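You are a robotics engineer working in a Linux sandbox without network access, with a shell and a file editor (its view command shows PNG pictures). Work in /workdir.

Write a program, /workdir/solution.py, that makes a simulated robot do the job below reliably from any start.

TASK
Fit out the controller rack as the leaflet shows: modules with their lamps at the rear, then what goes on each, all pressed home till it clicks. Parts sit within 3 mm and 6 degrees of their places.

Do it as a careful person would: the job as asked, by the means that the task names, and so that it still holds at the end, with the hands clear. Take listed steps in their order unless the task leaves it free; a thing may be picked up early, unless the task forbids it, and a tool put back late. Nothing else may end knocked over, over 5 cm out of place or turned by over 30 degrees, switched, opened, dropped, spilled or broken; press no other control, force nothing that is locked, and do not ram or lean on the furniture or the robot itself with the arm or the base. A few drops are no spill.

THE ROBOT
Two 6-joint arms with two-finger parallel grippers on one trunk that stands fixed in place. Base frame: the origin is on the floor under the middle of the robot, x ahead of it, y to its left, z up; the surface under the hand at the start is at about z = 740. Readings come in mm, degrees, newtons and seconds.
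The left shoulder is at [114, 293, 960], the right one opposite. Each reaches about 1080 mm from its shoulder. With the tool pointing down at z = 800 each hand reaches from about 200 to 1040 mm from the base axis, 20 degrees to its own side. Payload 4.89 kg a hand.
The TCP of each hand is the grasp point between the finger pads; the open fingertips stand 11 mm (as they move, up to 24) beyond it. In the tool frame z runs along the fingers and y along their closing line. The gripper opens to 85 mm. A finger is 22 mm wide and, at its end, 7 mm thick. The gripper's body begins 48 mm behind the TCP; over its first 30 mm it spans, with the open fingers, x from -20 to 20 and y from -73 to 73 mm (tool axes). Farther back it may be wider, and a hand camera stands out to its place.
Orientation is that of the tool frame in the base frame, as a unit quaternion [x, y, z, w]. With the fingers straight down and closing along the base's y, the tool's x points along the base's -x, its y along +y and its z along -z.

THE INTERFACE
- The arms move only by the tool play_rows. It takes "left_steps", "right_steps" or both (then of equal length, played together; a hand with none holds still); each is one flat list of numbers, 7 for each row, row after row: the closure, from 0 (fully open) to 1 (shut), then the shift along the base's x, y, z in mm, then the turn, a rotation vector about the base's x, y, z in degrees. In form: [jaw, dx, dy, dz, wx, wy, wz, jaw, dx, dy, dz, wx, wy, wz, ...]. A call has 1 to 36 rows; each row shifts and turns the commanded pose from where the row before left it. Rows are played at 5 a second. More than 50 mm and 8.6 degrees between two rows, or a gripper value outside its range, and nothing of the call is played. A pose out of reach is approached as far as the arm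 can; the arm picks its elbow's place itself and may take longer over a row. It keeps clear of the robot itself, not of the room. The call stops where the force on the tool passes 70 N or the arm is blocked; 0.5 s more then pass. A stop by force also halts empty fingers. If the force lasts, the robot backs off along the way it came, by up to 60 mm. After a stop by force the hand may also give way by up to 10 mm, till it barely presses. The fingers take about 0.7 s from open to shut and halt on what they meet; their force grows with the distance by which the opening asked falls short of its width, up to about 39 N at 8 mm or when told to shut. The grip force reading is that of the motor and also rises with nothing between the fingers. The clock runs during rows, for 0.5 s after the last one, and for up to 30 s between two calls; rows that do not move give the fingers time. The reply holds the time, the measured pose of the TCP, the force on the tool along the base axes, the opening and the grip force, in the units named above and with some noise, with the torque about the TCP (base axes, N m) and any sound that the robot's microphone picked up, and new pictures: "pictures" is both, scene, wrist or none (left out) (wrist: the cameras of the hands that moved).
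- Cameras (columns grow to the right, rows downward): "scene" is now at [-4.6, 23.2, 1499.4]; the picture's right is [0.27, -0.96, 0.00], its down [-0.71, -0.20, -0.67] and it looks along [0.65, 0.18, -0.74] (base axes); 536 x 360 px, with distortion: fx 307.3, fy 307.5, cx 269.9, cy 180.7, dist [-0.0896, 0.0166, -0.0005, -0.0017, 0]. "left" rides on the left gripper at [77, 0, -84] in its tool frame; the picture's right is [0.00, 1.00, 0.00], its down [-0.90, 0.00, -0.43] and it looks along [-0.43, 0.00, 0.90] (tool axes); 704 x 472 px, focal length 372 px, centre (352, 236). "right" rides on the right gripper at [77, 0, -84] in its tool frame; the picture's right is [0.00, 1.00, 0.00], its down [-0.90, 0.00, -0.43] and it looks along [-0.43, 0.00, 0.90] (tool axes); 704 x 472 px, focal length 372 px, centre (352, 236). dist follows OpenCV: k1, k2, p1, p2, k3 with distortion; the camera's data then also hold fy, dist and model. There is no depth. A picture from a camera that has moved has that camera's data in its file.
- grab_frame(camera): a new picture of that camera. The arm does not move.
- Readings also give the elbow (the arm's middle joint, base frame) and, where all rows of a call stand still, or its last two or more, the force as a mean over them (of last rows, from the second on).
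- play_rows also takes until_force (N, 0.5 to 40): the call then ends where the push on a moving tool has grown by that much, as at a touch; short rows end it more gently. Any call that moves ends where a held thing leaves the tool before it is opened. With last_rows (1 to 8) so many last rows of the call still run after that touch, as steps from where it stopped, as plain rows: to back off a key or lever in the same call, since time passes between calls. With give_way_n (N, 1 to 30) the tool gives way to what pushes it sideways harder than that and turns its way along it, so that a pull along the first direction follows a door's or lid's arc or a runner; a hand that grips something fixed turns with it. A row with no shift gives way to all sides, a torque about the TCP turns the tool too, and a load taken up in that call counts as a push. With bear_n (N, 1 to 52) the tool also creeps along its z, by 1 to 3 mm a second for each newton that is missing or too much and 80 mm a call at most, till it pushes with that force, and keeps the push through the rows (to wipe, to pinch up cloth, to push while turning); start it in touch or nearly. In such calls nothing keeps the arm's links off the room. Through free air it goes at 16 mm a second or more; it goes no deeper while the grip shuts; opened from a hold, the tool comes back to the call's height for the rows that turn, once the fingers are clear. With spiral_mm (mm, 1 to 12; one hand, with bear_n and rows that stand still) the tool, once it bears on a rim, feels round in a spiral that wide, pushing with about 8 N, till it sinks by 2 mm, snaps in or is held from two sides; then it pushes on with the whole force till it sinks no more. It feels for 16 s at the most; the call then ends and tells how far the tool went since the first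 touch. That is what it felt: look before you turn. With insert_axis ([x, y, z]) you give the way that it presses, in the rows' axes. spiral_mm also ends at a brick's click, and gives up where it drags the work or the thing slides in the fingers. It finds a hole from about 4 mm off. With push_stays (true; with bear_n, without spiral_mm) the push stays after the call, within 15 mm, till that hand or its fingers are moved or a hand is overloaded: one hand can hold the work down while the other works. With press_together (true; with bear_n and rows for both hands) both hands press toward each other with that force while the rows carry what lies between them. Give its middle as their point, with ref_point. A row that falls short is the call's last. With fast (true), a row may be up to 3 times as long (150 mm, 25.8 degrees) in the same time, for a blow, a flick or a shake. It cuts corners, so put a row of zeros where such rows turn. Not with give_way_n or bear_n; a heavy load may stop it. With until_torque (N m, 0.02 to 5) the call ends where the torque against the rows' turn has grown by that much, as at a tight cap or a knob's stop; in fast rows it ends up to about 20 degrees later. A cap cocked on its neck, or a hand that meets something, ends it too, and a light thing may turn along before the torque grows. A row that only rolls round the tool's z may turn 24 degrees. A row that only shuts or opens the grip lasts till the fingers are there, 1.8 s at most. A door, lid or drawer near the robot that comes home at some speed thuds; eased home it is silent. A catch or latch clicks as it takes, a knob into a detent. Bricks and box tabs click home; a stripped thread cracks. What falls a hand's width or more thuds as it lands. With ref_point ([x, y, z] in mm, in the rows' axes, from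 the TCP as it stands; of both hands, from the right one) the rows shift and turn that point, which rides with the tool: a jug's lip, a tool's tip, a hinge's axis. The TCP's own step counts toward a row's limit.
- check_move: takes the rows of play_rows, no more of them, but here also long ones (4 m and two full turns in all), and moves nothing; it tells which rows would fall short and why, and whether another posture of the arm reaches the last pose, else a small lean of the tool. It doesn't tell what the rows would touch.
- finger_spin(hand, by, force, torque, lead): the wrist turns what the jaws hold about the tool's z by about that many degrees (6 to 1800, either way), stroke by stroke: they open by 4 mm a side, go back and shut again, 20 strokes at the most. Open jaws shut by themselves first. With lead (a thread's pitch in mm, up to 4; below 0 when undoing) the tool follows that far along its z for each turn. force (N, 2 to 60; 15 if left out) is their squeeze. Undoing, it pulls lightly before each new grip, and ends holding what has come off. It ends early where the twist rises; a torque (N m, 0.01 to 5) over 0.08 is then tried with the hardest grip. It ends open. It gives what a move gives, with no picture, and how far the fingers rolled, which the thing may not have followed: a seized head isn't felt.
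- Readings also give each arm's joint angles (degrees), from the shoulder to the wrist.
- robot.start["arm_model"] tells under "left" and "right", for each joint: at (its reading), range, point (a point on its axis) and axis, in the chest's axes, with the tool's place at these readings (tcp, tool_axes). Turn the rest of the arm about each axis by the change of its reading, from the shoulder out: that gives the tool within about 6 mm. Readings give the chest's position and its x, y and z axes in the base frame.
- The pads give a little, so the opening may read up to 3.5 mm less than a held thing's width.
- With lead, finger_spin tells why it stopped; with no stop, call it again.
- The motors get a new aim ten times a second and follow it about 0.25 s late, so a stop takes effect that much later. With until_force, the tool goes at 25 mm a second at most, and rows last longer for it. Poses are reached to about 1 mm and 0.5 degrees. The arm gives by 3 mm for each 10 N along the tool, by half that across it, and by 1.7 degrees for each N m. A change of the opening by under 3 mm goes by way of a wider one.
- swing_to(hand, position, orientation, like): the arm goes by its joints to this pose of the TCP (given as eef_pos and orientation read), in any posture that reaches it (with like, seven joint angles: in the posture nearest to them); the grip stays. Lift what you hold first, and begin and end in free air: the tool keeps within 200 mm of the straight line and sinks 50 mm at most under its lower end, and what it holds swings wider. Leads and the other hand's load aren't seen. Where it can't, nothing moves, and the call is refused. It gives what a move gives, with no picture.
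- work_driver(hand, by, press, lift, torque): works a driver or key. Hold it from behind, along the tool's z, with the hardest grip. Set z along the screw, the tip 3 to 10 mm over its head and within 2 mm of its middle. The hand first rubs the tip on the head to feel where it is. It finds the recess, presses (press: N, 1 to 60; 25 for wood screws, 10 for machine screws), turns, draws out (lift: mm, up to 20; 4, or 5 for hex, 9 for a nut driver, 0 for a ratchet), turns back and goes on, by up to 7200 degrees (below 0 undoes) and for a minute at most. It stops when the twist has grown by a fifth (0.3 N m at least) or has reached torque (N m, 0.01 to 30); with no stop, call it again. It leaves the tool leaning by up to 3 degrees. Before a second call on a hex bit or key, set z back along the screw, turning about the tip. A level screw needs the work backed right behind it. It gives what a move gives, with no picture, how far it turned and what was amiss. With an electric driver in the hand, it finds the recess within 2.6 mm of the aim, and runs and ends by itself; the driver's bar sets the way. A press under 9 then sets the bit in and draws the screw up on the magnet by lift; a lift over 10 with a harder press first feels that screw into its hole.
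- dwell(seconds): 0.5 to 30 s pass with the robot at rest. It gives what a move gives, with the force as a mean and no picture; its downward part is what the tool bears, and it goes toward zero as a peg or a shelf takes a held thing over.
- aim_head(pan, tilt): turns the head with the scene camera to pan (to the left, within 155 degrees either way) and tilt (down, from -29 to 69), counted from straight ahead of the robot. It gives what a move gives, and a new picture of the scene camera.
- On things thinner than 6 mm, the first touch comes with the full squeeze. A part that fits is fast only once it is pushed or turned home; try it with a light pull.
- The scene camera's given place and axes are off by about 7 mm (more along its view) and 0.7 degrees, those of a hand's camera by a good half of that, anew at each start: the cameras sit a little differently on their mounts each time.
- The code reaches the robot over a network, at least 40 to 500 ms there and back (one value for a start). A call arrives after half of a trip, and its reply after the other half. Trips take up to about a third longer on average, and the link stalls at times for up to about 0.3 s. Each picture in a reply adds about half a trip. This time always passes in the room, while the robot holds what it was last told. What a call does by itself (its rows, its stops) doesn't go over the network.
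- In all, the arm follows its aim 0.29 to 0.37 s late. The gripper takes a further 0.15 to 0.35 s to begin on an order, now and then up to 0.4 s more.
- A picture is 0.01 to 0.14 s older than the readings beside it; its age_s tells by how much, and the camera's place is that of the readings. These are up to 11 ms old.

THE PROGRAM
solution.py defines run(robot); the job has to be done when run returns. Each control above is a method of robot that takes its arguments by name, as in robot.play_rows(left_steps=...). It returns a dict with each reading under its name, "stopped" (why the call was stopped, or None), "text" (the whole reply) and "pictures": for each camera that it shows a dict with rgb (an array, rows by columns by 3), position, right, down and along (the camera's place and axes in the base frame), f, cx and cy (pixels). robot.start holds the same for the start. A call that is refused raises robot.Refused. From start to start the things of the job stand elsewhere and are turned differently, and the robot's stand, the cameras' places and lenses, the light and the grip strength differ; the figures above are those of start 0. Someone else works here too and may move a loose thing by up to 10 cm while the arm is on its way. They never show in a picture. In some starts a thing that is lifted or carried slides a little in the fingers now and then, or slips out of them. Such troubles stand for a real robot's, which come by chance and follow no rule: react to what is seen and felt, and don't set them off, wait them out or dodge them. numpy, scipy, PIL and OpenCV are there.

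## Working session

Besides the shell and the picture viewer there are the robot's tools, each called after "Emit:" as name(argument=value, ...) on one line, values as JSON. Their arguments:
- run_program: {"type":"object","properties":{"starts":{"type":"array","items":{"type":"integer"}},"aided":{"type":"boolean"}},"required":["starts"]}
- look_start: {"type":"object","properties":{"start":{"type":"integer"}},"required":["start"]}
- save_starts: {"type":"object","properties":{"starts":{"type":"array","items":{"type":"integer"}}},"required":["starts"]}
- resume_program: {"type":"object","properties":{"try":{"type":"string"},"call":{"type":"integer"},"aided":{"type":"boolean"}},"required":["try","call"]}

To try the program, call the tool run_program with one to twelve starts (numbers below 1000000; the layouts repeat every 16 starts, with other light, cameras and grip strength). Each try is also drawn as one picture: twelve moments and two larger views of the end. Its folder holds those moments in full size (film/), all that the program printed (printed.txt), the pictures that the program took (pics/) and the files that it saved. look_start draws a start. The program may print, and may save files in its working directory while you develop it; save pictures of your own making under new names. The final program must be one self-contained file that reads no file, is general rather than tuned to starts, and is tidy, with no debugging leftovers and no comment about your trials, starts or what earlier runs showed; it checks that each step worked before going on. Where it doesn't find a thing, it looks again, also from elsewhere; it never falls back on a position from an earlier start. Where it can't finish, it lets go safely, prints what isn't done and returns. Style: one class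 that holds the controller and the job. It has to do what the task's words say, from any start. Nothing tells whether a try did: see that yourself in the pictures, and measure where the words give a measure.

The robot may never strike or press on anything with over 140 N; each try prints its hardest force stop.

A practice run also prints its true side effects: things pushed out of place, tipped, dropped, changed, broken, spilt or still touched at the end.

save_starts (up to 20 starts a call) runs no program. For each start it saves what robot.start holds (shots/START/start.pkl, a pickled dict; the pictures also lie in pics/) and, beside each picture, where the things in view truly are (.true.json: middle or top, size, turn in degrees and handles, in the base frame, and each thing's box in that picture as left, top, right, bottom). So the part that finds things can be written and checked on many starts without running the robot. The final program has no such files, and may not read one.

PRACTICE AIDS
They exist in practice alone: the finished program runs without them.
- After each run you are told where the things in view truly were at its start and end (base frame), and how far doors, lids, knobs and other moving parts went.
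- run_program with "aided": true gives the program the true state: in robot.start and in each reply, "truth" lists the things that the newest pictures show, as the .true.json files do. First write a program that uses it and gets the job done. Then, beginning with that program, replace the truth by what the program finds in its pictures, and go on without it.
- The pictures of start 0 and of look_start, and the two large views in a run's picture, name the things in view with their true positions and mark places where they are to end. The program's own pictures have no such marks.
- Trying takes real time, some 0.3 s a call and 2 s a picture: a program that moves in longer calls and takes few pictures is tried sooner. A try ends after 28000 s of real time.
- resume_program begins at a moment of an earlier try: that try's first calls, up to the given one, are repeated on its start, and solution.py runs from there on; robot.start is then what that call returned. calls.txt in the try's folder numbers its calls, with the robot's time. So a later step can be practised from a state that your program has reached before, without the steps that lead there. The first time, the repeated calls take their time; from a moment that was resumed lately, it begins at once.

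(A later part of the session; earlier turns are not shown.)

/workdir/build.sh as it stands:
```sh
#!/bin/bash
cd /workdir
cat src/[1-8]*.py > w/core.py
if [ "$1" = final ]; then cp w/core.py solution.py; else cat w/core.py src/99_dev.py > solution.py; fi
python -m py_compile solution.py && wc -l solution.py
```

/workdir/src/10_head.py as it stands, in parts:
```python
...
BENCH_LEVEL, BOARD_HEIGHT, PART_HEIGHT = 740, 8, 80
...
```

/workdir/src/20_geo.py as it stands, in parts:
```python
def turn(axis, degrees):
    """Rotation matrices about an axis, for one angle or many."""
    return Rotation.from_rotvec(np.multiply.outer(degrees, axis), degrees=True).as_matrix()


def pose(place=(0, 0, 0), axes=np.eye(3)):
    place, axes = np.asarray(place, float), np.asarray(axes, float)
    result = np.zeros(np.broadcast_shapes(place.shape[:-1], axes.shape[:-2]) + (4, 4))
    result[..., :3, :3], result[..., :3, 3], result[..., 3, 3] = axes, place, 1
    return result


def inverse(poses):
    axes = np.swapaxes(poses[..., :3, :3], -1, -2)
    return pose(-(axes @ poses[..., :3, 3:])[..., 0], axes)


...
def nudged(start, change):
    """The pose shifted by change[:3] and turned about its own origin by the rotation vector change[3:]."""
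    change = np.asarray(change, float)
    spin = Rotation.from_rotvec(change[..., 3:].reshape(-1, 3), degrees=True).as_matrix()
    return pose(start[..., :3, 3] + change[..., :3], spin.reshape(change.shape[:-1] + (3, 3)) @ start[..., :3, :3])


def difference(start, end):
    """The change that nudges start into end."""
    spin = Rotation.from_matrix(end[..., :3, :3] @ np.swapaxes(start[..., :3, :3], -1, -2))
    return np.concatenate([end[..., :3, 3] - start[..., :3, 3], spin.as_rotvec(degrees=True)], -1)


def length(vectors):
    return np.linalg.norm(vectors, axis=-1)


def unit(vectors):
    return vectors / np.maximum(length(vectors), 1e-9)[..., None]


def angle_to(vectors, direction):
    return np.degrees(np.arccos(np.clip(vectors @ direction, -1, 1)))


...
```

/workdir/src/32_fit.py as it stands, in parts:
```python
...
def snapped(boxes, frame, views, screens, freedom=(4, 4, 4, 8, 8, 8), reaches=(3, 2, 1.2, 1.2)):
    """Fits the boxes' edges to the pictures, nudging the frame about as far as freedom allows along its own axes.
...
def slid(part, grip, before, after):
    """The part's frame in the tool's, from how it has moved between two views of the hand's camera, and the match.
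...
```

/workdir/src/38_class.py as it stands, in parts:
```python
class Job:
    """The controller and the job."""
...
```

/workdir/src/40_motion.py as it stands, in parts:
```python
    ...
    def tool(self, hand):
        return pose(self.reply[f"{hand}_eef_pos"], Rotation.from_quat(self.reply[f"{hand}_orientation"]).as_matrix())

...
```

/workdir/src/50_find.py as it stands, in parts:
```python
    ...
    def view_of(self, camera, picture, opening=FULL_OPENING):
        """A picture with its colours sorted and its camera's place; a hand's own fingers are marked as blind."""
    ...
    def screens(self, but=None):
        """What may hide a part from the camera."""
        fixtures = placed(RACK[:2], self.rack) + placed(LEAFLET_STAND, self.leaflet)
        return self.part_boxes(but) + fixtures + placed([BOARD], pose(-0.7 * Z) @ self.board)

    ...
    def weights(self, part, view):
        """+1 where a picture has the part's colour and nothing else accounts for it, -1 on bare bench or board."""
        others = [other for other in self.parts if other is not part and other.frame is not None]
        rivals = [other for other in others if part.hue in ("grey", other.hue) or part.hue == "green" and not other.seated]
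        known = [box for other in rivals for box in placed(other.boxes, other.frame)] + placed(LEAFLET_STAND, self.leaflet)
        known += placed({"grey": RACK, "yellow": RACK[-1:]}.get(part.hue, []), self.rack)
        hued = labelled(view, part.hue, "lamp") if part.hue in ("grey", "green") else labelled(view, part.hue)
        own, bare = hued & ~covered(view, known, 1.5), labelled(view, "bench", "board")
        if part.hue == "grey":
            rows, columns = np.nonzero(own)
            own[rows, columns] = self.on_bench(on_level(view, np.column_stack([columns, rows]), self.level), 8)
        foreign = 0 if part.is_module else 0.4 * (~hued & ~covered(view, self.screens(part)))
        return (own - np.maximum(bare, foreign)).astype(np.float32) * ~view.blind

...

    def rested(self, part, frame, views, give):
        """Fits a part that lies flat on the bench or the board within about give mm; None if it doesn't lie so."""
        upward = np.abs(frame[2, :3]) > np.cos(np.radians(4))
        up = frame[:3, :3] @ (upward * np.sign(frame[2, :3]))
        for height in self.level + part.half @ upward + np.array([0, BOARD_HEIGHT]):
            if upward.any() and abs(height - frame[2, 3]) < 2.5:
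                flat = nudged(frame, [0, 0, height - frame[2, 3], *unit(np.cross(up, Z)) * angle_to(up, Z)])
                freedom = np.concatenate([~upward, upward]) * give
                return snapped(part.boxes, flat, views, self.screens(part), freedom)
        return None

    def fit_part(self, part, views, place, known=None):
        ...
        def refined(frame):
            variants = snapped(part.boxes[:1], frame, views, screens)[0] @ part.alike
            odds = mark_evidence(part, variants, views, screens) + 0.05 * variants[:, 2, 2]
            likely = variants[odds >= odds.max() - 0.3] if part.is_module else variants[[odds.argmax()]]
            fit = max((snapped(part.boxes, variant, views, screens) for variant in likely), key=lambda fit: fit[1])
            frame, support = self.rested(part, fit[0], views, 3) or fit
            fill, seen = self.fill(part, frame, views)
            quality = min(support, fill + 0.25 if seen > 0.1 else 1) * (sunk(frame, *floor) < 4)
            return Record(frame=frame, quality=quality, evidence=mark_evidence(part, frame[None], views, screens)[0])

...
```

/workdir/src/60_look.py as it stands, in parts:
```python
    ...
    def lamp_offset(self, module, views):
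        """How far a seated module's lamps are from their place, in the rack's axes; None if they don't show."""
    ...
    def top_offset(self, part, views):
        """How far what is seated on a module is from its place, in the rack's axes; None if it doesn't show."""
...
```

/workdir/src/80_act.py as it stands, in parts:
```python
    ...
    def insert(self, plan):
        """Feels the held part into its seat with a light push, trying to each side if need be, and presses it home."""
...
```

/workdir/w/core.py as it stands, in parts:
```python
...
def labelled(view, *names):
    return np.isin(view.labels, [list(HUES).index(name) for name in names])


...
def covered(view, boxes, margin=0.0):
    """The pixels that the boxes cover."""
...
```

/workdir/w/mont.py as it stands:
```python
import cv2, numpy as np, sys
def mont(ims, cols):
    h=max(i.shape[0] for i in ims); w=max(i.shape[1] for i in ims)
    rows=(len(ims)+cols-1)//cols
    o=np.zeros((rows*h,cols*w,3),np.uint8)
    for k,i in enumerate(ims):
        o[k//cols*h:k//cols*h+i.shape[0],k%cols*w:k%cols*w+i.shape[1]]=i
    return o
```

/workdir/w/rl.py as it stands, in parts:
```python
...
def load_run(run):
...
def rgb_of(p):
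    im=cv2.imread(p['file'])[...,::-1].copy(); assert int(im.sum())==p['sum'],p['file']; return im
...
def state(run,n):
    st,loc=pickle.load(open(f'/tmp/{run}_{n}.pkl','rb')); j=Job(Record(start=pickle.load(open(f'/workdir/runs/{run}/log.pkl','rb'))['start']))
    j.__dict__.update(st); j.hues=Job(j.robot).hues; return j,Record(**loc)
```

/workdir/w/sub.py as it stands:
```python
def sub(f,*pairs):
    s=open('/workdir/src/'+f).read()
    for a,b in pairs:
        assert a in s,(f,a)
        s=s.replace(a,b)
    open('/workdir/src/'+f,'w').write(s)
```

```bash
cd /workdir && cat w/sub.py && python - <<'E'
import sys; sys.path.insert(0,'w'); from sub import sub
sub('50_find.py',
('''        foreign = 0 if part.is_module else 0.4 * (~hued & ~covered(view, self.screens(part)))
''','''        vivid = labelled(view, "red", "yellow", "blue")
        foreign = 0.4 * (~hued & (vivid | (not part.is_module)) & ~covered(view, self.screens(part)))
'''),
('''    def rested(self, part, frame, views, give):
        """Fits a part that lies flat on the bench or the board within about give mm; None if it doesn't lie so."""
        upward = np.abs(frame[2, :3]) > np.cos(np.radians(4))
        up = frame[:3, :3] @ (upward * np.sign(frame[2, :3]))
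        for height in self.level + part.half @ upward + np.array([0, BOARD_HEIGHT]):
            if upward.any() and abs(height - frame[2, 3]) < 2.5:
                flat = nudged(frame, [0, 0, height - frame[2, 3], *unit(np.cross(up, Z)) * angle_to(up, Z)])
                freedom = np.concatenate([~upward, upward]) * give
                return snapped(part.boxes, flat, views, self.screens(part), freedom)
        return None
''','''    def laid_flat(self, part, frame, slack):
        """The part's frames when flat on the bench or the board, as far as they are within slack mm of this one."""
        upward = np.abs(frame[2, :3]) > np.cos(np.radians(1.6 * slack))
        up = frame[:3, :3] @ (upward * np.sign(frame[2, :3]))
        rises = self.level + part.half @ upward + np.array([0, BOARD_HEIGHT]) - frame[2, 3]
        return [nudged(frame, [0, 0, rise, *unit(np.cross(up, Z)) * angle_to(up, Z)])
                for rise in rises if upward.any() and abs(rise) < slack]

    def rested(self, part, frame, views, give):
        """Fits a part that lies flat, moving it by about give mm; None if it doesn't lie so."""
        for flat in self.laid_flat(part, frame, 2.5):
            upward = np.abs(flat[2, :3]) > 0.9
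            return snapped(part.boxes, flat, views, self.screens(part), np.concatenate([~upward, upward]) * give)
        return None
'''),
('''            variants = snapped(part.boxes[:1], frame, views, screens)[0] @ part.alike
''','''            fits = [snapped(part.boxes[:1], start, views, screens) for start in [frame, *self.laid_flat(part, frame, 7)]]
            variants = max(fits, key=lambda fit: fit[1])[0] @ part.alike
'''))
E
./build.sh; cd w; export OMP_NUM_THREADS=1 OPENBLAS_NUM_THREADS=1 && (timeout 560 python t5.py 0 1 2 3 4 5 6 7 > /tmp/a.txt 2>&1 & timeout 560 python t5.py 8 9 10 11 12 13 14 15 > /tmp/b.txt 2>&1; wait); cat /tmp/a.txt /tmp/b.txt
```

```text
def sub(f,*pairs):
    s=open('/workdir/src/'+f).read()
    for a,b in pairs:
        assert a in s,(f,a)
        s=s.replace(a,b)
    open('/workdir/src/'+f,'w').write(s)
1667 solution.py
0 t 10.2 [0.93 0.7 ] leaf [ 2.8 -2. ] -0.2 cart q 0.96 tilt [0. 0.] ev [2.99, 2.08, 0.0]
1 t 19.5 [0.91 1.34] leaf [2.9 0.5] 0.5 cart q 0.96 tilt [0. 0.] ev [3.35, 2.51, 0.0]
2 t 17.5 [0.94 0.84] leaf [ 2.1 -2.3] 0.5 cart q 0.84 tilt [0. 0.] ev [0.0, 0.0, 0.0]
3 t 17.1 [0.9  0.87] leaf [ 2.2 -0.5] 0.4 cart q 0.92 tilt [0. 0.] ev [2.59, 2.78, 0.0]
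4 t 20.0 [0.91 0.86] leaf [ 1.2 -1.2] 0.8 cart q 0.97 tilt [0. 0.] ev [0.77, 0.7, 0.0]
5 t 41.3 [0.88 0.83] leaf [ 1.9 -0.1] 0.3 cart q 0.80 tilt [0. 0.] ev [0.36, 2.98, 0.0]
6 t 10.7 [0.92 0.84] leaf [ 3.8 -2. ] -0.6 cart q 0.84 tilt [0. 0.] ev [1.45, 2.46, 0.0]
7 t 15.2 [0.94 0.84] leaf [ 1.8 -0.8] -0.2 cart q 0.93 tilt [90. 90.] ev [1.38, 0.9, 0.89]
8 t 10.4 [0.9  1.46] leaf [ 1.7 -1.5] 0.6 cart q 0.95 tilt [0. 0.] ev [0.0, 0.0] 
    processor module d[-1.  -0.9 -1.5] yaw0.0 tilt 10/10 q 0.86 ev 1.79
9 t 22.6 [0.93 0.85] leaf [ 1.5 -1.3] 0.2 cart q 0.88 tilt [0. 0.] ev [2.53, 1.03, 0.0]
10 t 13.5 [0.92 1.13] leaf [ 1.2 -2.6] 0.0 cart q 0.96 tilt [0. 0.] ev [2.21, 0.0, 0.0]
11 t 12.6 [0.92 1.4 ] leaf [ 1.9 -0.5] 0.4 cart q 0.97 tilt [0. 0.] ev [0.0, 0.0, 0.0]
12 t 14.4 [0.96 0.51] leaf [ 2.1 -0.8] 0.3 cart q 0.95 tilt [0. 0.] ev [2.75, 1.93, 0.0]
13 t 14.7 [0.95 0.71] leaf [ 3.4 -2.3] 0.0 cart q 0.88 tilt [0. 0.] ev [1.29, 1.5, 0.0]
14 t 19.7 [0.89 0.84] leaf [ 1.6 -0.7] 0.3 cart q 0.88 tilt [0. 0.] ev [1.73, 0.0, 0.0]
15 t 9.9 [0.95 0.84] leaf [ 1.3 -0.3] 0.1 cart q 0.96 tilt [0. 0.] ev [3.16, 0.0]
```

```bash
cd /workdir/w && cat rl.py && cat t10.py | head -50; grep -n "pick\|grip\|transfer" ../runs/009_start0/trace.txt | cut -c1-170 | head -50
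```

```text
import sys,time,pickle,glob,os; sys.path.insert(0,'/workdir/w')
exec(compile(open('/workdir/w/core.py').read(),'/workdir/w/core.py','exec'))
from mont import mont
def load_run(run):
    D=pickle.load(open(f'/workdir/runs/{run}/log.pkl','rb')); pics=[]
    for i,(n,k,r) in enumerate(D['log']):
        for c,p in r['pictures'].items():
            p['file']=f'/workdir/runs/{run}/pics/{i+1:03d}_{c}.png'; p['call']=i+1; p['cam']=c; p['truth']=r.get('truth'); pics.append(p)
    files=[f for f in sorted(glob.glob(f'/workdir/runs/{run}/pics/*.png'),key=lambda f:int(os.path.basename(f).split('_')[0])) if not os.path.basename(f).startswith('000')]
    assert len(files)==len(pics),(len(files),len(pics))
    for p,f in zip(pics,files): p['file']=f
    D['pics']=pics
    return D
def rgb_of(p):
    im=cv2.imread(p['file'])[...,::-1].copy(); assert int(im.sum())==p['sum'],p['file']; return im
def draw(v,boxes,col=(255,255,255),im=None):
    im=np.clip(v.rgb,0,255).astype(np.uint8) if im is None else im
    for F,h in boxes:
        uv=np.clip(project(v,apply(F,CORNERS*h)),-3000,3000)
        for a,b in EDGES: cv2.line(im,tuple((uv[a]*16).astype(int)),tuple((uv[b]*16).astype(int)),col,1,cv2.LINE_AA,4)
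    return im
def state(run,n):
    st,loc=pickle.load(open(f'/tmp/{run}_{n}.pkl','rb')); j=Job(Record(start=pickle.load(open(f'/workdir/runs/{run}/log.pkl','rb'))['start']))
    j.__dict__.update(st); j.hues=Job(j.robot).hues; return j,Record(**loc)
from rl import *
for run in sys.argv[1:]:
    j,loc=state(run,45); D=load_run(run); T0={}
    res={}
    for p in j.parts:
        c=p.frame[:3,3]; p.t0=min([t for q in D['pics'][:23] for t in q['truth'] if t['name']==p.name],key=lambda t:length(c-t['centre']))['centre']
    for k,q in enumerate(D['pics'][22:130]):
        if q['cam']=='scene': continue
        w=[r[q['cam']+'_grip_width'] for n,_,r in D['log'][:q['call']] if 'left_grip_width' in r][-1]
        v=j.view_of(q['cam'],dict(q,rgb=rgb_of(q)),min(w,85))
        for p in j.parts:
            if any(t['name']==p.name and length(np.subtract(t['centre'],p.t0))<1.5 for t in q['truth']):
                f,s=j.fill(p,p.frame,j.in_sight(p.frame[:3,3],[v]))
                if s>0.3: res.setdefault(p.name,[]).append((round(f,2),k+22))
    for n,l in res.items(): print(run,n,len(l),[(float(a),b) for a,b in sorted(l)[:4]])
60: 462.7 c194 p95   pick True w 52.0
61: 469.5 c197 p96   grip True [0.4, -0.1, 0.0, 1.2, 3.3, 0.0] processor module [595.0, -103.0, 870.0] yaw -89 tilt 4 | err [1.1, -0.6, 2.3] dyaw -0.3 true tilt 0
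65: 486.3 c205 p96 transfer processor module SEATED
68: 508.6 c215 p99   pick True w 56.0
69: 513.8 c218 p100   grip True [-0.1, 0.6, -0.4, 0.7, -0.5, 0.0] input module [595.0, -147.0, 870.0] yaw -90 tilt 1 | err [-0.7, -0.2, -0.8] dyaw 0.2 true tilt 0
73: 530.0 c226 p100 transfer input module SEATED
76: 555.5 c236 p103   pick True w 56.1
77: 561.7 c239 p104   grip True [1.2, 0.6, -0.6, 0.6, -0.4, 0.1] output module [595.0, -177.0, 870.0] yaw -90 tilt 1 | err [-1.3, 0.1, -0.6] dyaw 0.5 true tilt 0
81: 580.3 c247 p104 transfer output module SEATED
84: 600.2 c257 p107   pick True w 56.2
85: 607.9 c260 p108   grip True [1.1, 0.5, 2.8, 0.8, -0.3, 0.1] analogue module [594.0, -206.0, 867.0] yaw -90 tilt 1 | err [-0.9, 0.6, -0.8] dyaw -0.0 true tilt 0
89: 624.2 c266 p108 transfer analogue module SEATED
92: 645.8 c276 p111   pick True w 56.1
93: 655.2 c279 p112   grip True [-1.0, 0.1, 5.8, 0.0, 3.9, -0.2] counter module [595.0, -234.0, 864.0] yaw -90 tilt 4 | err [-0.7, 2.1, 1.0] dyaw 0.4 true tilt 1
97: 672.9 c287 p112 transfer counter module SEATED
100: 699.0 c297 p115   pick True w 12.2
101: 705.1 c300 p116   grip True [-0.2, 0.0, -0.2, 0.0, 0.3, 0.0] terminal block [590.0, -147.0, 867.0] yaw -90 tilt 0 | err [0.0, -0.7, -1.0] dyaw 0.1 true tilt 1
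105: 719.6 c308 p116 transfer terminal block SEATED
108: 743.4 c318 p119   pick True w 34.0
109: 752.4 c321 p120   grip True [-0.9, 0.1, 0.6, 0.1, 1.0, -0.1] terminal block [589.0, -177.0, 866.0] yaw 90 tilt 1 | err [-0.0, -2.5, -1.4] dyaw 0.2 true tilt 0
113: 767.3 c329 p120 transfer terminal block SEATED
116: 795.7 c339 p123   pick True w 34.1
124: 826.9 c356 p123 transfer terminal block not seated
129: 867.9 c372 p129   pick True w 34.0
130: 879.4 c376 p130   grip True [5.2, -0.0, -9.2, 0.0, -2.6, -0.0] terminal block [592.0, -210.0, 876.0] yaw -90 tilt 3 | err [0.2, -4.6, 7.2] dyaw 0.4 true tilt 0
133: 884.5 c380 p131   grip True [2.0, -0.0, -4.3, 0.0, -0.9, -0.0] terminal block [591.0, -202.0, 856.0] yaw -90 tilt 2 | err [0.1, -1.9, 2.0] dyaw 0.5 true tilt 3
137: 894.9 c386 p131 transfer terminal block SEATED
140: 919.9 c396 p134   pick True w 34.0
141: 927.3 c399 p135   grip True [6.8, -0.0, -11.0, 0.0, -3.0, -0.0] terminal block [591.0, -240.0, 879.0] yaw -90 tilt 3 | err [-0.9, -6.2, 9.5] dyaw 0.2 true tilt 1
144: 932.4 c403 p136   grip True [12.4, -0.0, -19.8, 0.0, -5.9, -0.1] terminal block [592.0, -238.0, 871.0] yaw -89 tilt 3 | err [-0.4, -11.2, 18.6] dyaw 0.7 true tilt 3
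147: 937.1 c407 p137   grip True [9.3, -0.0, -15.0, 0.1, -4.4, -0.1] terminal block [592.0, -230.0, 856.0] yaw -89 tilt 1 | err [-0.3, -7.2, 14.3] dyaw 0.7 true tilt 6
150: 941.4 c411 p138   grip True [5.6, -0.0, -9.1, 0.1, -2.4, -0.1] terminal block [591.0, -230.0, 856.0] yaw -90 tilt 2 | err [-0.7, -3.9, 7.7] dyaw 0.2 true tilt 5
155: 956.1 c420 p138 transfer terminal block not seated
161: 987.8 c434 p144   pick False w 50.5
162: 987.8 c434 p144 transfer terminal block not seated
167:1028.1 c451 p150   pick True w 34.1
168:1033.1 c454 p151   grip True [-0.8, -0.0, 1.9, 0.0, 11.2, -0.0] terminal block [590.0, -234.0, 865.0] yaw -90 tilt 11 | err [-0.0, 0.5, -0.1] dyaw 0.2 true tilt 0
172:1042.3 c460 p152   grip True [-9.2, -0.0, 14.6, 0.1, 19.1, -0.1] terminal block [591.0, -222.0, 851.0] yaw -90 tilt 8 | err [0.0, 11.8, -11.7] dyaw 0.3 true tilt 11
174:1046.8 c464 p153   grip True [-5.2, -0.0, 8.1, 0.1, 16.6, -0.1] terminal block [590.0, -233.0, 867.0] yaw -90 tilt 0 | err [-0.4, 6.5, -4.7] dyaw 0.2 true tilt 16
178:1059.7 c472 p154   grip True [-5.5, -0.0, 8.5, 0.1, 16.5, -0.1] terminal block [590.0, -233.0, 851.0] yaw -90 tilt 0 | err [-0.3, 7.6, -5.6] dyaw 0.1 true tilt 16
184:1097.7 c487 p154 transfer terminal block not seated
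191:1140.2 c504 p160   pick True w 22.0
192:1147.4 c507 p161   grip True [-2.4, 0.1, 1.6, -0.0, -1.6, 0.1] terminal block [436.0, -41.0, 764.0] yaw -22 tilt 90 | err [2.2, -1.3, -2.5] dyaw -89.5 true tilt 90
195:1160.8 c516 p161 transfer terminal block not seated
198:1186.8 c526 p164   pick True w 33.9
199:1193.1 c529 p165   grip True [-3.4, -0.0, 4.9, 0.1, 3.9, -0.1] terminal block [434.0, -46.0, 768.0] yaw 120 tilt 4 | err [2.8, -6.0, -3.8] dyaw -0.7 true tilt 1
202:1204.3 c536 p165 transfer terminal block not seated
205:1227.2 c546 p168   pick True w 34.1
206:1232.2 c549 p169   grip True [-0.7, -0.0, 1.3, 0.0, 1.5, -0.0] terminal block [591.0, -234.0, 866.0] yaw -90 tilt 2 | err [-0.4, 1.4, -3.3] dyaw 0.4 true tilt 1
210:1246.8 c557 p169 transfer terminal block SEATED
```

```bash
cd /workdir/w && export OMP_NUM_THREADS=1 && cat > t13.py <<'E'
from rl import *
run='009_start0'
j0,loc=state(run,340); D=load_run(run)
j=Job(j0.robot)
for k in 'rack racks level bench board leaflet bare clutter mounts gains heading hand'.split(): setattr(j,k,getattr(j0,k))
for p,o in zip(j.parts,j0.parts): p.frame,p.seated=o.frame,o.seated
def V(k):
    q=D['pics'][k]; w=[r[q['cam']+'_grip_width'] for n,_,r in D['log'][:q['call']] if 'left_grip_width' in r][-1]
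    return j.view_of(q['cam'],dict(q,rgb=rgb_of(q)),min(w,85))
print([(p.name,p.seated) for p in j.parts])
vs=[V(k) for k in (115,119)]
for p in j.parts:
    if p.seated:
        t=time.time(); print(p.name, j.lamp_offset(p,vs) if p.is_module else j.top_offset(p,vs), '%.1f'%(time.time()-t))
# slid
a,b=V(130),V(129)
p=j.parts[8]; T=[t for t in D['pics'][129]['truth'] if t['name']=='terminal block']; t=min(T,key=lambda t:length(b.tool[:3,3]-t['centre']))
grip=inverse(b.tool)@pose(t['centre'],turn(Z,t['yaw']))
t=time.time(); g,m=slid(p,grip,b,a); print(difference(grip,g).round(1),m,time.time()-t)
E
python t13.py
```

```text
[('power module', False), ('processor module', True), ('input module', True), ('output module', True), ('analogue module', True), ('counter module', True), ('terminal block', True), ('terminal block', True), ('terminal block', False), ('terminal block', False), ('memory cartridge', False), ('power connector', False)]
processor module [ 0.94735123 -1.78387876  3.18793168] 0.0
input module [ 3.15490603  0.09414162 -3.71373277] 0.0
output module [ 0.2307894  -0.21458567  1.37452855] 0.0
analogue module [-0.33672454  0.11525653  1.94240626] 0.0
counter module [ 0.61966895 -5.73097115  8.82603549] 0.0
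terminal block [ 0.26029548 -1.18039475  0.83815353] 0.3
terminal block [-2.46924305  0.2875391  -1.3521666 ] 0.3
[ 0.  0.  0.  0. -0. -0.] 0.969038 0.3560295104980469
```

Emit:
run_program(starts=[0,1,2,3,4,7,9,12], aided=true)

```text
start 0: the program ran to its end; ended at 961 s after 558 calls; force stops 0; side effects: none; picture: runs/012_start0/film.png
truly, at the start (base frame, mm): power module middle [619.0, 304.0, 782.0], turned -132.0 degrees; processor module middle [645.0, 124.0, 782.0], turned 144.0 degrees; input module middle [633.0, 188.0, 782.0], turned -90.0 degrees; output module middle [535.0, 369.0, 782.0], turned -21.0 degrees; analogue module middle [598.0, 36.0, 782.0], turned 108.0 degrees; counter module middle [778.0, 242.0, 774.0], turned 47.0 degrees; power connector middle [505.0, 131.0, 759.0], turned -47.0 degrees; memory cartridge middle [688.0, 1.0, 751.0], turned 148.0 degrees; terminal block middle [682.0, 416.0, 746.0], turned 88.0 degrees; terminal block middle [572.0, 199.0, 759.0], turned -54.0 degrees; terminal block middle [715.0, 206.0, 751.0], turned -42.0 degrees; terminal block middle [425.0, 389.0, 751.0], turned 104.0 degrees; controller rack middle [595.0, -135.0, 756.0], turned -90.0 degrees; controller leaflet middle [843.0, -40.0, 873.0], turned -91.0 degrees; hose plug middle [698.0, 442.0, 746.0], turned 90.0 degrees; hose plug middle [698.0, 478.0, 746.0], turned -90.0 degrees
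truly, at the end (base frame, mm): power module middle [595.0, -48.0, 798.0], turned -90.0 degrees; processor module middle [595.0, -103.0, 798.0], turned -90.0 degrees; input module middle [595.0, -147.0, 798.0], turned -90.0 degrees; output module middle [595.0, -175.0, 798.0], turned -90.0 degrees; analogue module middle [595.0, -204.0, 798.0], turned -90.0 degrees; counter module middle [595.0, -233.0, 798.0], turned -90.0 degrees; power connector middle [590.0, -48.0, 837.0], turned 90.0 degrees; memory cartridge middle [590.0, -103.0, 837.0], turned -89.0 degrees; terminal block middle [590.0, -147.0, 837.0], turned 90.0 degrees; terminal block middle [590.0, -204.0, 837.0], turned -90.0 degrees; terminal block middle [590.0, -233.0, 837.0], turned 91.0 degrees; terminal block middle [591.0, -175.0, 837.0], turned 90.0 degrees
Not done: the terminal block is not home in its place.
cpu 148 pics 123

start 1: the program ran to its end; ended at 1541 s after 773 calls; force stops 0; side effects: none; picture: runs/012_start1/film.png
truly, at the start (base frame, mm): power module middle [783.0, 353.0, 782.0], turned -90.0 degrees; processor module middle [800.0, 145.0, 782.0], turned 40.0 degrees; input module middle [771.0, 247.0, 782.0], turned 149.0 degrees; output module middle [783.0, 416.0, 782.0], turned -90.0 degrees; analogue module middle [771.0, 54.0, 768.0], turned 84.0 degrees; counter module middle [559.0, 259.0, 774.0], turned -50.0 degrees; power connector middle [703.0, 466.0, 751.0], turned 90.0 degrees; memory cartridge middle [659.0, 358.0, 759.0], turned -122.0 degrees; terminal block middle [730.0, 406.0, 759.0], turned 25.0 degrees; terminal block middle [588.0, 148.0, 751.0], turned -179.0 degrees; terminal block middle [652.0, 499.0,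 751.0], turned 168.0 degrees; terminal block middle [626.0, 72.0, 746.0], turned -34.0 degrees; controller rack middle [745.0, -85.0, 756.0], turned -90.0 degrees; module board middle [735.0, 260.0, 744.0], turned -90.0 degrees
truly, at the end (base frame, mm): power module middle [745.0, 2.0, 798.0], turned -89.0 degrees; processor module middle [745.0, -53.0, 798.0], turned -90.0 degrees; input module middle [745.0, -97.0, 798.0], turned -90.0 degrees; output module middle [745.0, -126.0, 798.0], turned -90.0 degrees; analogue module middle [567.0, -19.0, 774.0], turned -148.0 degrees; counter module middle [745.0, -183.0, 798.0], turned -90.0 degrees; power connector middle [703.0, 466.0, 751.0], turned 90.0 degrees; terminal block middle [740.0, -126.0, 837.0], turned 90.0 degrees; terminal block middle [740.0, -182.0, 837.0], turned 90.0 degrees; terminal block middle [740.0, -97.0, 837.0], turned 90.0 degrees
Not done: the analogue module is not home in its place.
Not done: the terminal block is not home in its place.
Not done: the memory cartridge is not home in its place.
Not done: the power connector is not home in its place.
cpu 148 pics 196

start 2: the program ran to its end; ended at 1570 s after 784 calls; force stops 0; side effects: none; picture: runs/012_start2/film.png
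truly, at the start (base frame, mm): power module middle [866.0, 359.0, 774.0], turned 146.0 degrees; processor module middle [733.0, 121.0, 782.0], turned -90.0 degrees; input module middle [774.0, 195.0, 782.0], turned -105.0 degrees; output module middle [660.0, 447.0, 751.0], turned 96.0 degrees; analogue module middle [733.0, 54.0, 782.0], turned -90.0 degrees; counter module middle [916.0, 271.0, 774.0], turned 107.0 degrees; power connector middle [656.0, 513.0, 751.0], turned -127.0 degrees; terminal block middle [556.0, -7.0, 751.0], turned -100.0 degrees; terminal block middle [521.0, 287.0, 751.0], turned -40.0 degrees; terminal block middle [577.0, 162.0, 751.0], turned 24.0 degrees; terminal block middle [622.0, 186.0, 759.0], turned 85.0 degrees; controller rack middle [695.0, -135.0, 756.0], turned -90.0 degrees; module board middle [685.0, 210.0, 744.0], turned -90.0 degrees; controller leaflet middle [944.0, -13.0, 873.0], turned -91.0 degrees
truly, at the end (base frame, mm): power module middle [695.0, -48.0, 798.0], turned -90.0 degrees; processor module middle [695.0, -103.0, 798.0], turned -90.0 degrees; input module middle [695.0, -147.0, 798.0], turned -90.0 degrees; output module middle [695.0, -175.0, 798.0], turned -90.0 degrees; analogue module middle [516.0, -101.0, 774.0], turned -89.0 degrees; counter module middle [695.0, -233.0, 798.0], turned -90.0 degrees; power connector middle [656.0, 513.0, 751.0], turned -127.0 degrees; memory cartridge middle [500.0, 89.0, 751.0], turned 180.0 degrees; terminal block middle [556.0, -7.0, 751.0], turned -100.0 degrees; terminal block middle [690.0, -233.0, 837.0], turned 90.0 degrees; terminal block middle [690.0, -175.0, 837.0], turned 90.0 degrees; terminal block middle [690.0, -147.0, 837.0],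 turned -90.0 degrees
Not done: the analogue module is not home in its place.
Not done: the terminal block is not home in its place.
Not done: the memory cartridge is not home in its place.
Not done: the power connector is not home in its place.
cpu 177 pics 201

start 3: the program ran to its end; ended at 1233 s after 719 calls; force stops 0; side effects: none; picture: runs/012_start3/film.png
truly, at the start (base frame, mm): power module middle [651.0, 414.0, 782.0], turned -89.0 degrees; processor module middle [674.0, 132.0, 782.0], turned 94.0 degrees; input module middle [661.0, 243.0, 782.0], turned 75.0 degrees; output module middle [555.0, 500.0, 774.0], turned -101.0 degrees; analogue module middle [589.0, 110.0, 782.0], turned -19.0 degrees; counter module middle [633.0, 290.0, 782.0], turned -90.0 degrees; power connector middle [498.0, 181.0, 759.0], turned -168.0 degrees; memory cartridge middle [565.0, 336.0, 759.0], turned 1.0 degrees; terminal block middle [468.0, 251.0, 751.0], turned 9.0 degrees; terminal block middle [696.0, 204.0, 746.0], turned -88.0 degrees; terminal block middle [483.0, 112.0, 756.0], turned -101.0 degrees; terminal block middle [544.0, 402.0, 759.0], turned 2.0 degrees; controller rack middle [595.0, -85.0, 756.0], turned -90.0 degrees; module board middle [585.0, 260.0, 744.0], turned -90.0 degrees; hose plug middle [698.0, 492.0, 746.0], turned 90.0 degrees; controller leaflet middle [834.0, 23.0, 873.0], turned -91.0 degrees
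truly, at the end (base frame, mm): power module middle [595.0, 2.0, 798.0], turned -90.0 degrees; processor module middle [595.0, -53.0, 798.0], turned -90.0 degrees; input module middle [595.0, -97.0, 798.0], turned -90.0 degrees; output module middle [595.0, -126.0, 798.0], turned -90.0 degrees; analogue module middle [595.0, -154.0, 798.0], turned -90.0 degrees; counter module middle [595.0, -183.0, 798.0], turned -90.0 degrees; power connector middle [590.0, 2.0, 837.0], turned 90.0 degrees; memory cartridge middle [590.0, -53.0, 837.0], turned -90.0 degrees; terminal block middle [590.0, -154.0, 837.0], turned 90.0 degrees; terminal block middle [590.0, -97.0, 837.0], turned -90.0 degrees; terminal block middle [591.0, -126.0, 838.0], turned -90.0 degrees; terminal block middle [590.0, -183.0, 837.0], turned 90.0 degrees
cpu 125 pics 135

start 4: the program ran to its end; ended at 1621 s after 943 calls; force stops 0; side effects: none; picture: runs/012_start4/film.png
truly, at the start (base frame, mm): power module middle [523.0, 369.0, 774.0], turned -82.0 degrees; processor module middle [732.0, 260.0, 782.0], turned -90.0 degrees; input module middle [793.0, 311.0, 774.0], turned 175.0 degrees; output module middle [691.0, 436.0, 782.0], turned 40.0 degrees; analogue module middle [682.0, 144.0, 782.0], turned 105.0 degrees; counter module middle [733.0, 340.0, 782.0], turned -90.0 degrees; power connector middle [786.0, 153.0, 755.0], turned -76.0 degrees; memory cartridge middle [664.0, 513.0, 751.0], turned -99.0 degrees; terminal block middle [550.0, 280.0, 751.0], turned -78.0 degrees; terminal block middle [770.0, 459.0, 759.0], turned 12.0 degrees; terminal block middle [770.0, 530.0, 751.0], turned -154.0 degrees; terminal block middle [628.0,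 431.0, 759.0], turned 121.0 degrees; controller rack middle [695.0, -35.0, 756.0], turned -90.0 degrees; hose plug middle [798.0, 542.0, 746.0], turned 90.0 degrees; controller leaflet middle [929.0, 103.0, 873.0], turned -93.0 degrees; hose plug middle [798.0, 578.0, 746.0], turned -90.0 degrees
truly, at the end (base frame, mm): power module middle [695.0, 52.0, 798.0], turned -90.0 degrees; processor module middle [695.0, -3.0, 798.0], turned -90.0 degrees; input module middle [695.0, -43.0, 801.0], turned -90.0 degrees; output module middle [695.0, -76.0, 798.0], turned -90.0 degrees; analogue module middle [695.0, -104.0, 798.0], turned -90.0 degrees; counter module middle [695.0, -133.0, 798.0], turned -90.0 degrees; power connector middle [690.0, 52.0, 837.0], turned 90.0 degrees; memory cartridge middle [690.0, -3.0, 837.0], turned -90.0 degrees; terminal block middle [690.0, -35.0, 839.0], turned 89.0 degrees; terminal block middle [690.0, -133.0, 837.0], turned 90.0 degrees; terminal block middle [691.0, -76.0, 837.0], turned 90.0 degrees; terminal block middle [690.0, -105.0, 837.0], turned 90.0 degrees
Not done: the input module is not home in its place.
Not done: the terminal block is not home in its place.
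cpu 213 pics 179

start 7: the program ran to its end; ended at 1516 s after 907 calls; force stops 0; side effects: none; picture: runs/012_start7/film.png
truly, at the start (base frame, mm): power module middle [842.0, 270.0, 774.0], turned -179.0 degrees; processor module middle [589.0, 117.0, 782.0], turned 12.0 degrees; input module middle [760.0, 160.0, 751.0], turned 150.0 degrees; output module middle [690.0, 325.0, 782.0], turned 71.0 degrees; analogue module middle [683.0, 54.0, 782.0], turned -90.0 degrees; counter module middle [683.0, 240.0, 782.0], turned -90.0 degrees; power connector middle [536.0, -59.0, 751.0], turned 84.0 degrees; memory cartridge middle [740.0, 357.0, 745.0], turned -122.0 degrees; terminal block middle [674.0, 153.0, 759.0], turned -139.0 degrees; terminal block middle [444.0, 57.0, 751.0], turned -54.0 degrees; terminal block middle [516.0, 281.0, 751.0], turned -137.0 degrees; terminal block middle [546.0, 180.0, 759.0], turned -134.0 degrees; controller rack middle [645.0, -135.0, 756.0], turned -90.0 degrees; module board middle [635.0, 210.0, 744.0], turned -90.0 degrees; controller leaflet middle [880.0, -12.0, 873.0], turned -95.0 degrees; hose plug middle [748.0, 442.0, 746.0], turned 90.0 degrees
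truly, at the end (base frame, mm): power module middle [645.0, -48.0, 798.0], turned -90.0 degrees; processor module middle [645.0, -103.0, 798.0], turned -90.0 degrees; input module middle [645.0, -147.0, 798.0], turned -90.0 degrees; output module middle [645.0, -176.0, 798.0], turned -90.0 degrees; analogue module middle [645.0, -204.0, 798.0], turned -90.0 degrees; counter module middle [645.0, -233.0, 798.0], turned -90.0 degrees; power connector middle [536.0, -59.0, 751.0], turned 84.0 degrees; terminal block middle [640.0, -176.0, 837.0], turned 90.0 degrees; terminal block middle [444.0, 57.0, 751.0], turned -54.0 degrees; terminal block middle [640.0, -147.0, 837.0], turned -90.0 degrees; terminal block middle [640.0, -204.0, 837.0], turned -89.0 degrees
Not done: the terminal block is not home in its place.
Not done: the memory cartridge is not home in its place.
Not done: the power connector is not home in its place.
cpu 153 pics 181

start 9: the program ran to its end; ended at 1557 s after 952 calls; force stops 0; side effects: none; picture: runs/012_start9/film.png
truly, at the start (base frame, mm): power module middle [783.0, 303.0, 782.0], turned -90.0 degrees; processor module middle [812.0, 74.0, 782.0], turned -94.0 degrees; input module middle [736.0, 138.0, 782.0], turned -20.0 degrees; output module middle [648.0, 329.0, 782.0], turned -167.0 degrees; analogue module middle [741.0, 58.0, 782.0], turned -35.0 degrees; counter module middle [940.0, 236.0, 774.0], turned 13.0 degrees; power connector middle [651.0, 67.0, 759.0], turned -179.0 degrees; memory cartridge middle [607.0, 49.0, 751.0], turned -101.0 degrees; terminal block middle [687.0, 201.0, 759.0], turned -70.0 degrees; terminal block middle [592.0, 247.0, 751.0], turned -47.0 degrees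; terminal block middle [597.0, 94.0, 751.0], turned 73.0 degrees; terminal block middle [892.0, 345.0, 751.0], turned 166.0 degrees; controller rack middle [745.0, -135.0, 756.0], turned -90.0 degrees; module board middle [735.0, 210.0, 744.0], turned -90.0 degrees; hose plug middle [848.0, 442.0, 746.0], turned 90.0 degrees; hose plug middle [848.0, 478.0, 746.0], turned -90.0 degrees
truly, at the end (base frame, mm): power module middle [743.0, -35.0, 803.0], turned -91.0 degrees; processor module middle [620.0, -117.0, 768.0], turned 99.0 degrees; input module middle [578.0, -56.0, 774.0], turned -89.0 degrees; output module middle [566.0, -168.0, 774.0], turned -90.0 degrees; analogue module middle [741.0, 58.0, 782.0], turned -35.0 degrees; counter module middle [940.0, 236.0, 774.0], turned 13.0 degrees; power connector middle [651.0, 67.0, 759.0], turned -179.0 degrees; memory cartridge middle [607.0, 49.0, 751.0], turned -101.0 degrees; terminal block middle [687.0, 201.0, 759.0], turned -70.0 degrees; terminal block middle [592.0, 247.0, 751.0], turned -47.0 degrees; terminal block middle [597.0, 94.0, 751.0], turned 73.0 degrees; terminal block middle [892.0, 345.0, 751.0], turned 166.0 degrees
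Not done: the power module is not home in its place.
Not done: the processor module is not home in its place.
Not done: the input module is not home in its place.
Not done: the output module is not home in its place.
Not done: the analogue module is not home in its place.
Not done: the counter module is not home in its place.
Not done: the terminal block is not home in its place.
Not done: the terminal block is not home in its place.
Not done: the terminal block is not home in its place.
Not done: the terminal block is not home in its place.
Not done: the memory cartridge is not home in its place.
Not done: the power connector is not home in its place.
cpu 190 pics 213

start 12: the program ran to its end; ended at 1190 s after 792 calls; force stops 0; side effects: none; picture: runs/012_start12/film.png
truly, at the start (base frame, mm): power module middle [761.0, 316.0, 774.0], turned 51.0 degrees; processor module middle [683.0, 121.0, 782.0], turned -90.0 degrees; input module middle [683.0, 188.0, 782.0], turned -90.0 degrees; output module middle [648.0, 376.0, 782.0], turned -123.0 degrees; analogue module middle [666.0, 43.0, 782.0], turned -5.0 degrees; counter module middle [633.0, 273.0, 782.0], turned 90.0 degrees; power connector middle [548.0, 136.0, 759.0], turned 29.0 degrees; memory cartridge middle [585.0, 220.0, 759.0], turned -55.0 degrees; terminal block middle [534.0, 446.0, 751.0], turned 104.0 degrees; terminal block middle [469.0, 227.0, 751.0], turned -89.0 degrees; terminal block middle [538.0, 12.0, 751.0], turned -132.0 degrees; controller rack middle [645.0, -135.0, 756.0], turned -90.0 degrees; module board middle [635.0, 210.0, 744.0], turned -90.0 degrees; controller leaflet middle [892.0, -15.0, 873.0], turned -89.0 degrees
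truly, at the end (base frame, mm): power module middle [645.0, -48.0, 798.0], turned -90.0 degrees; processor module middle [645.0, -103.0, 798.0], turned -90.0 degrees; input module middle [645.0, -144.0, 799.0], turned -90.0 degrees; output module middle [645.0, -175.0, 798.0], turned -90.0 degrees; analogue module middle [645.0, -204.0, 798.0], turned -90.0 degrees; counter module middle [645.0, -233.0, 798.0], turned -90.0 degrees; power connector middle [640.0, -48.0, 837.0], turned 90.0 degrees; memory cartridge middle [640.0, -103.0, 837.0], turned -90.0 degrees; terminal block middle [640.0, -233.0, 837.0], turned 90.0 degrees; terminal block middle [640.0, -141.0, 838.0], turned -90.0 degrees; terminal block middle [641.0, -175.0, 837.0], turned 90.0 degrees; terminal block middle [640.0, -204.0, 837.0], turned 89.0 degrees
Not done: the input module is not home in its place.
Not done: the terminal block is not home in its place.
cpu 113 pics 138
```

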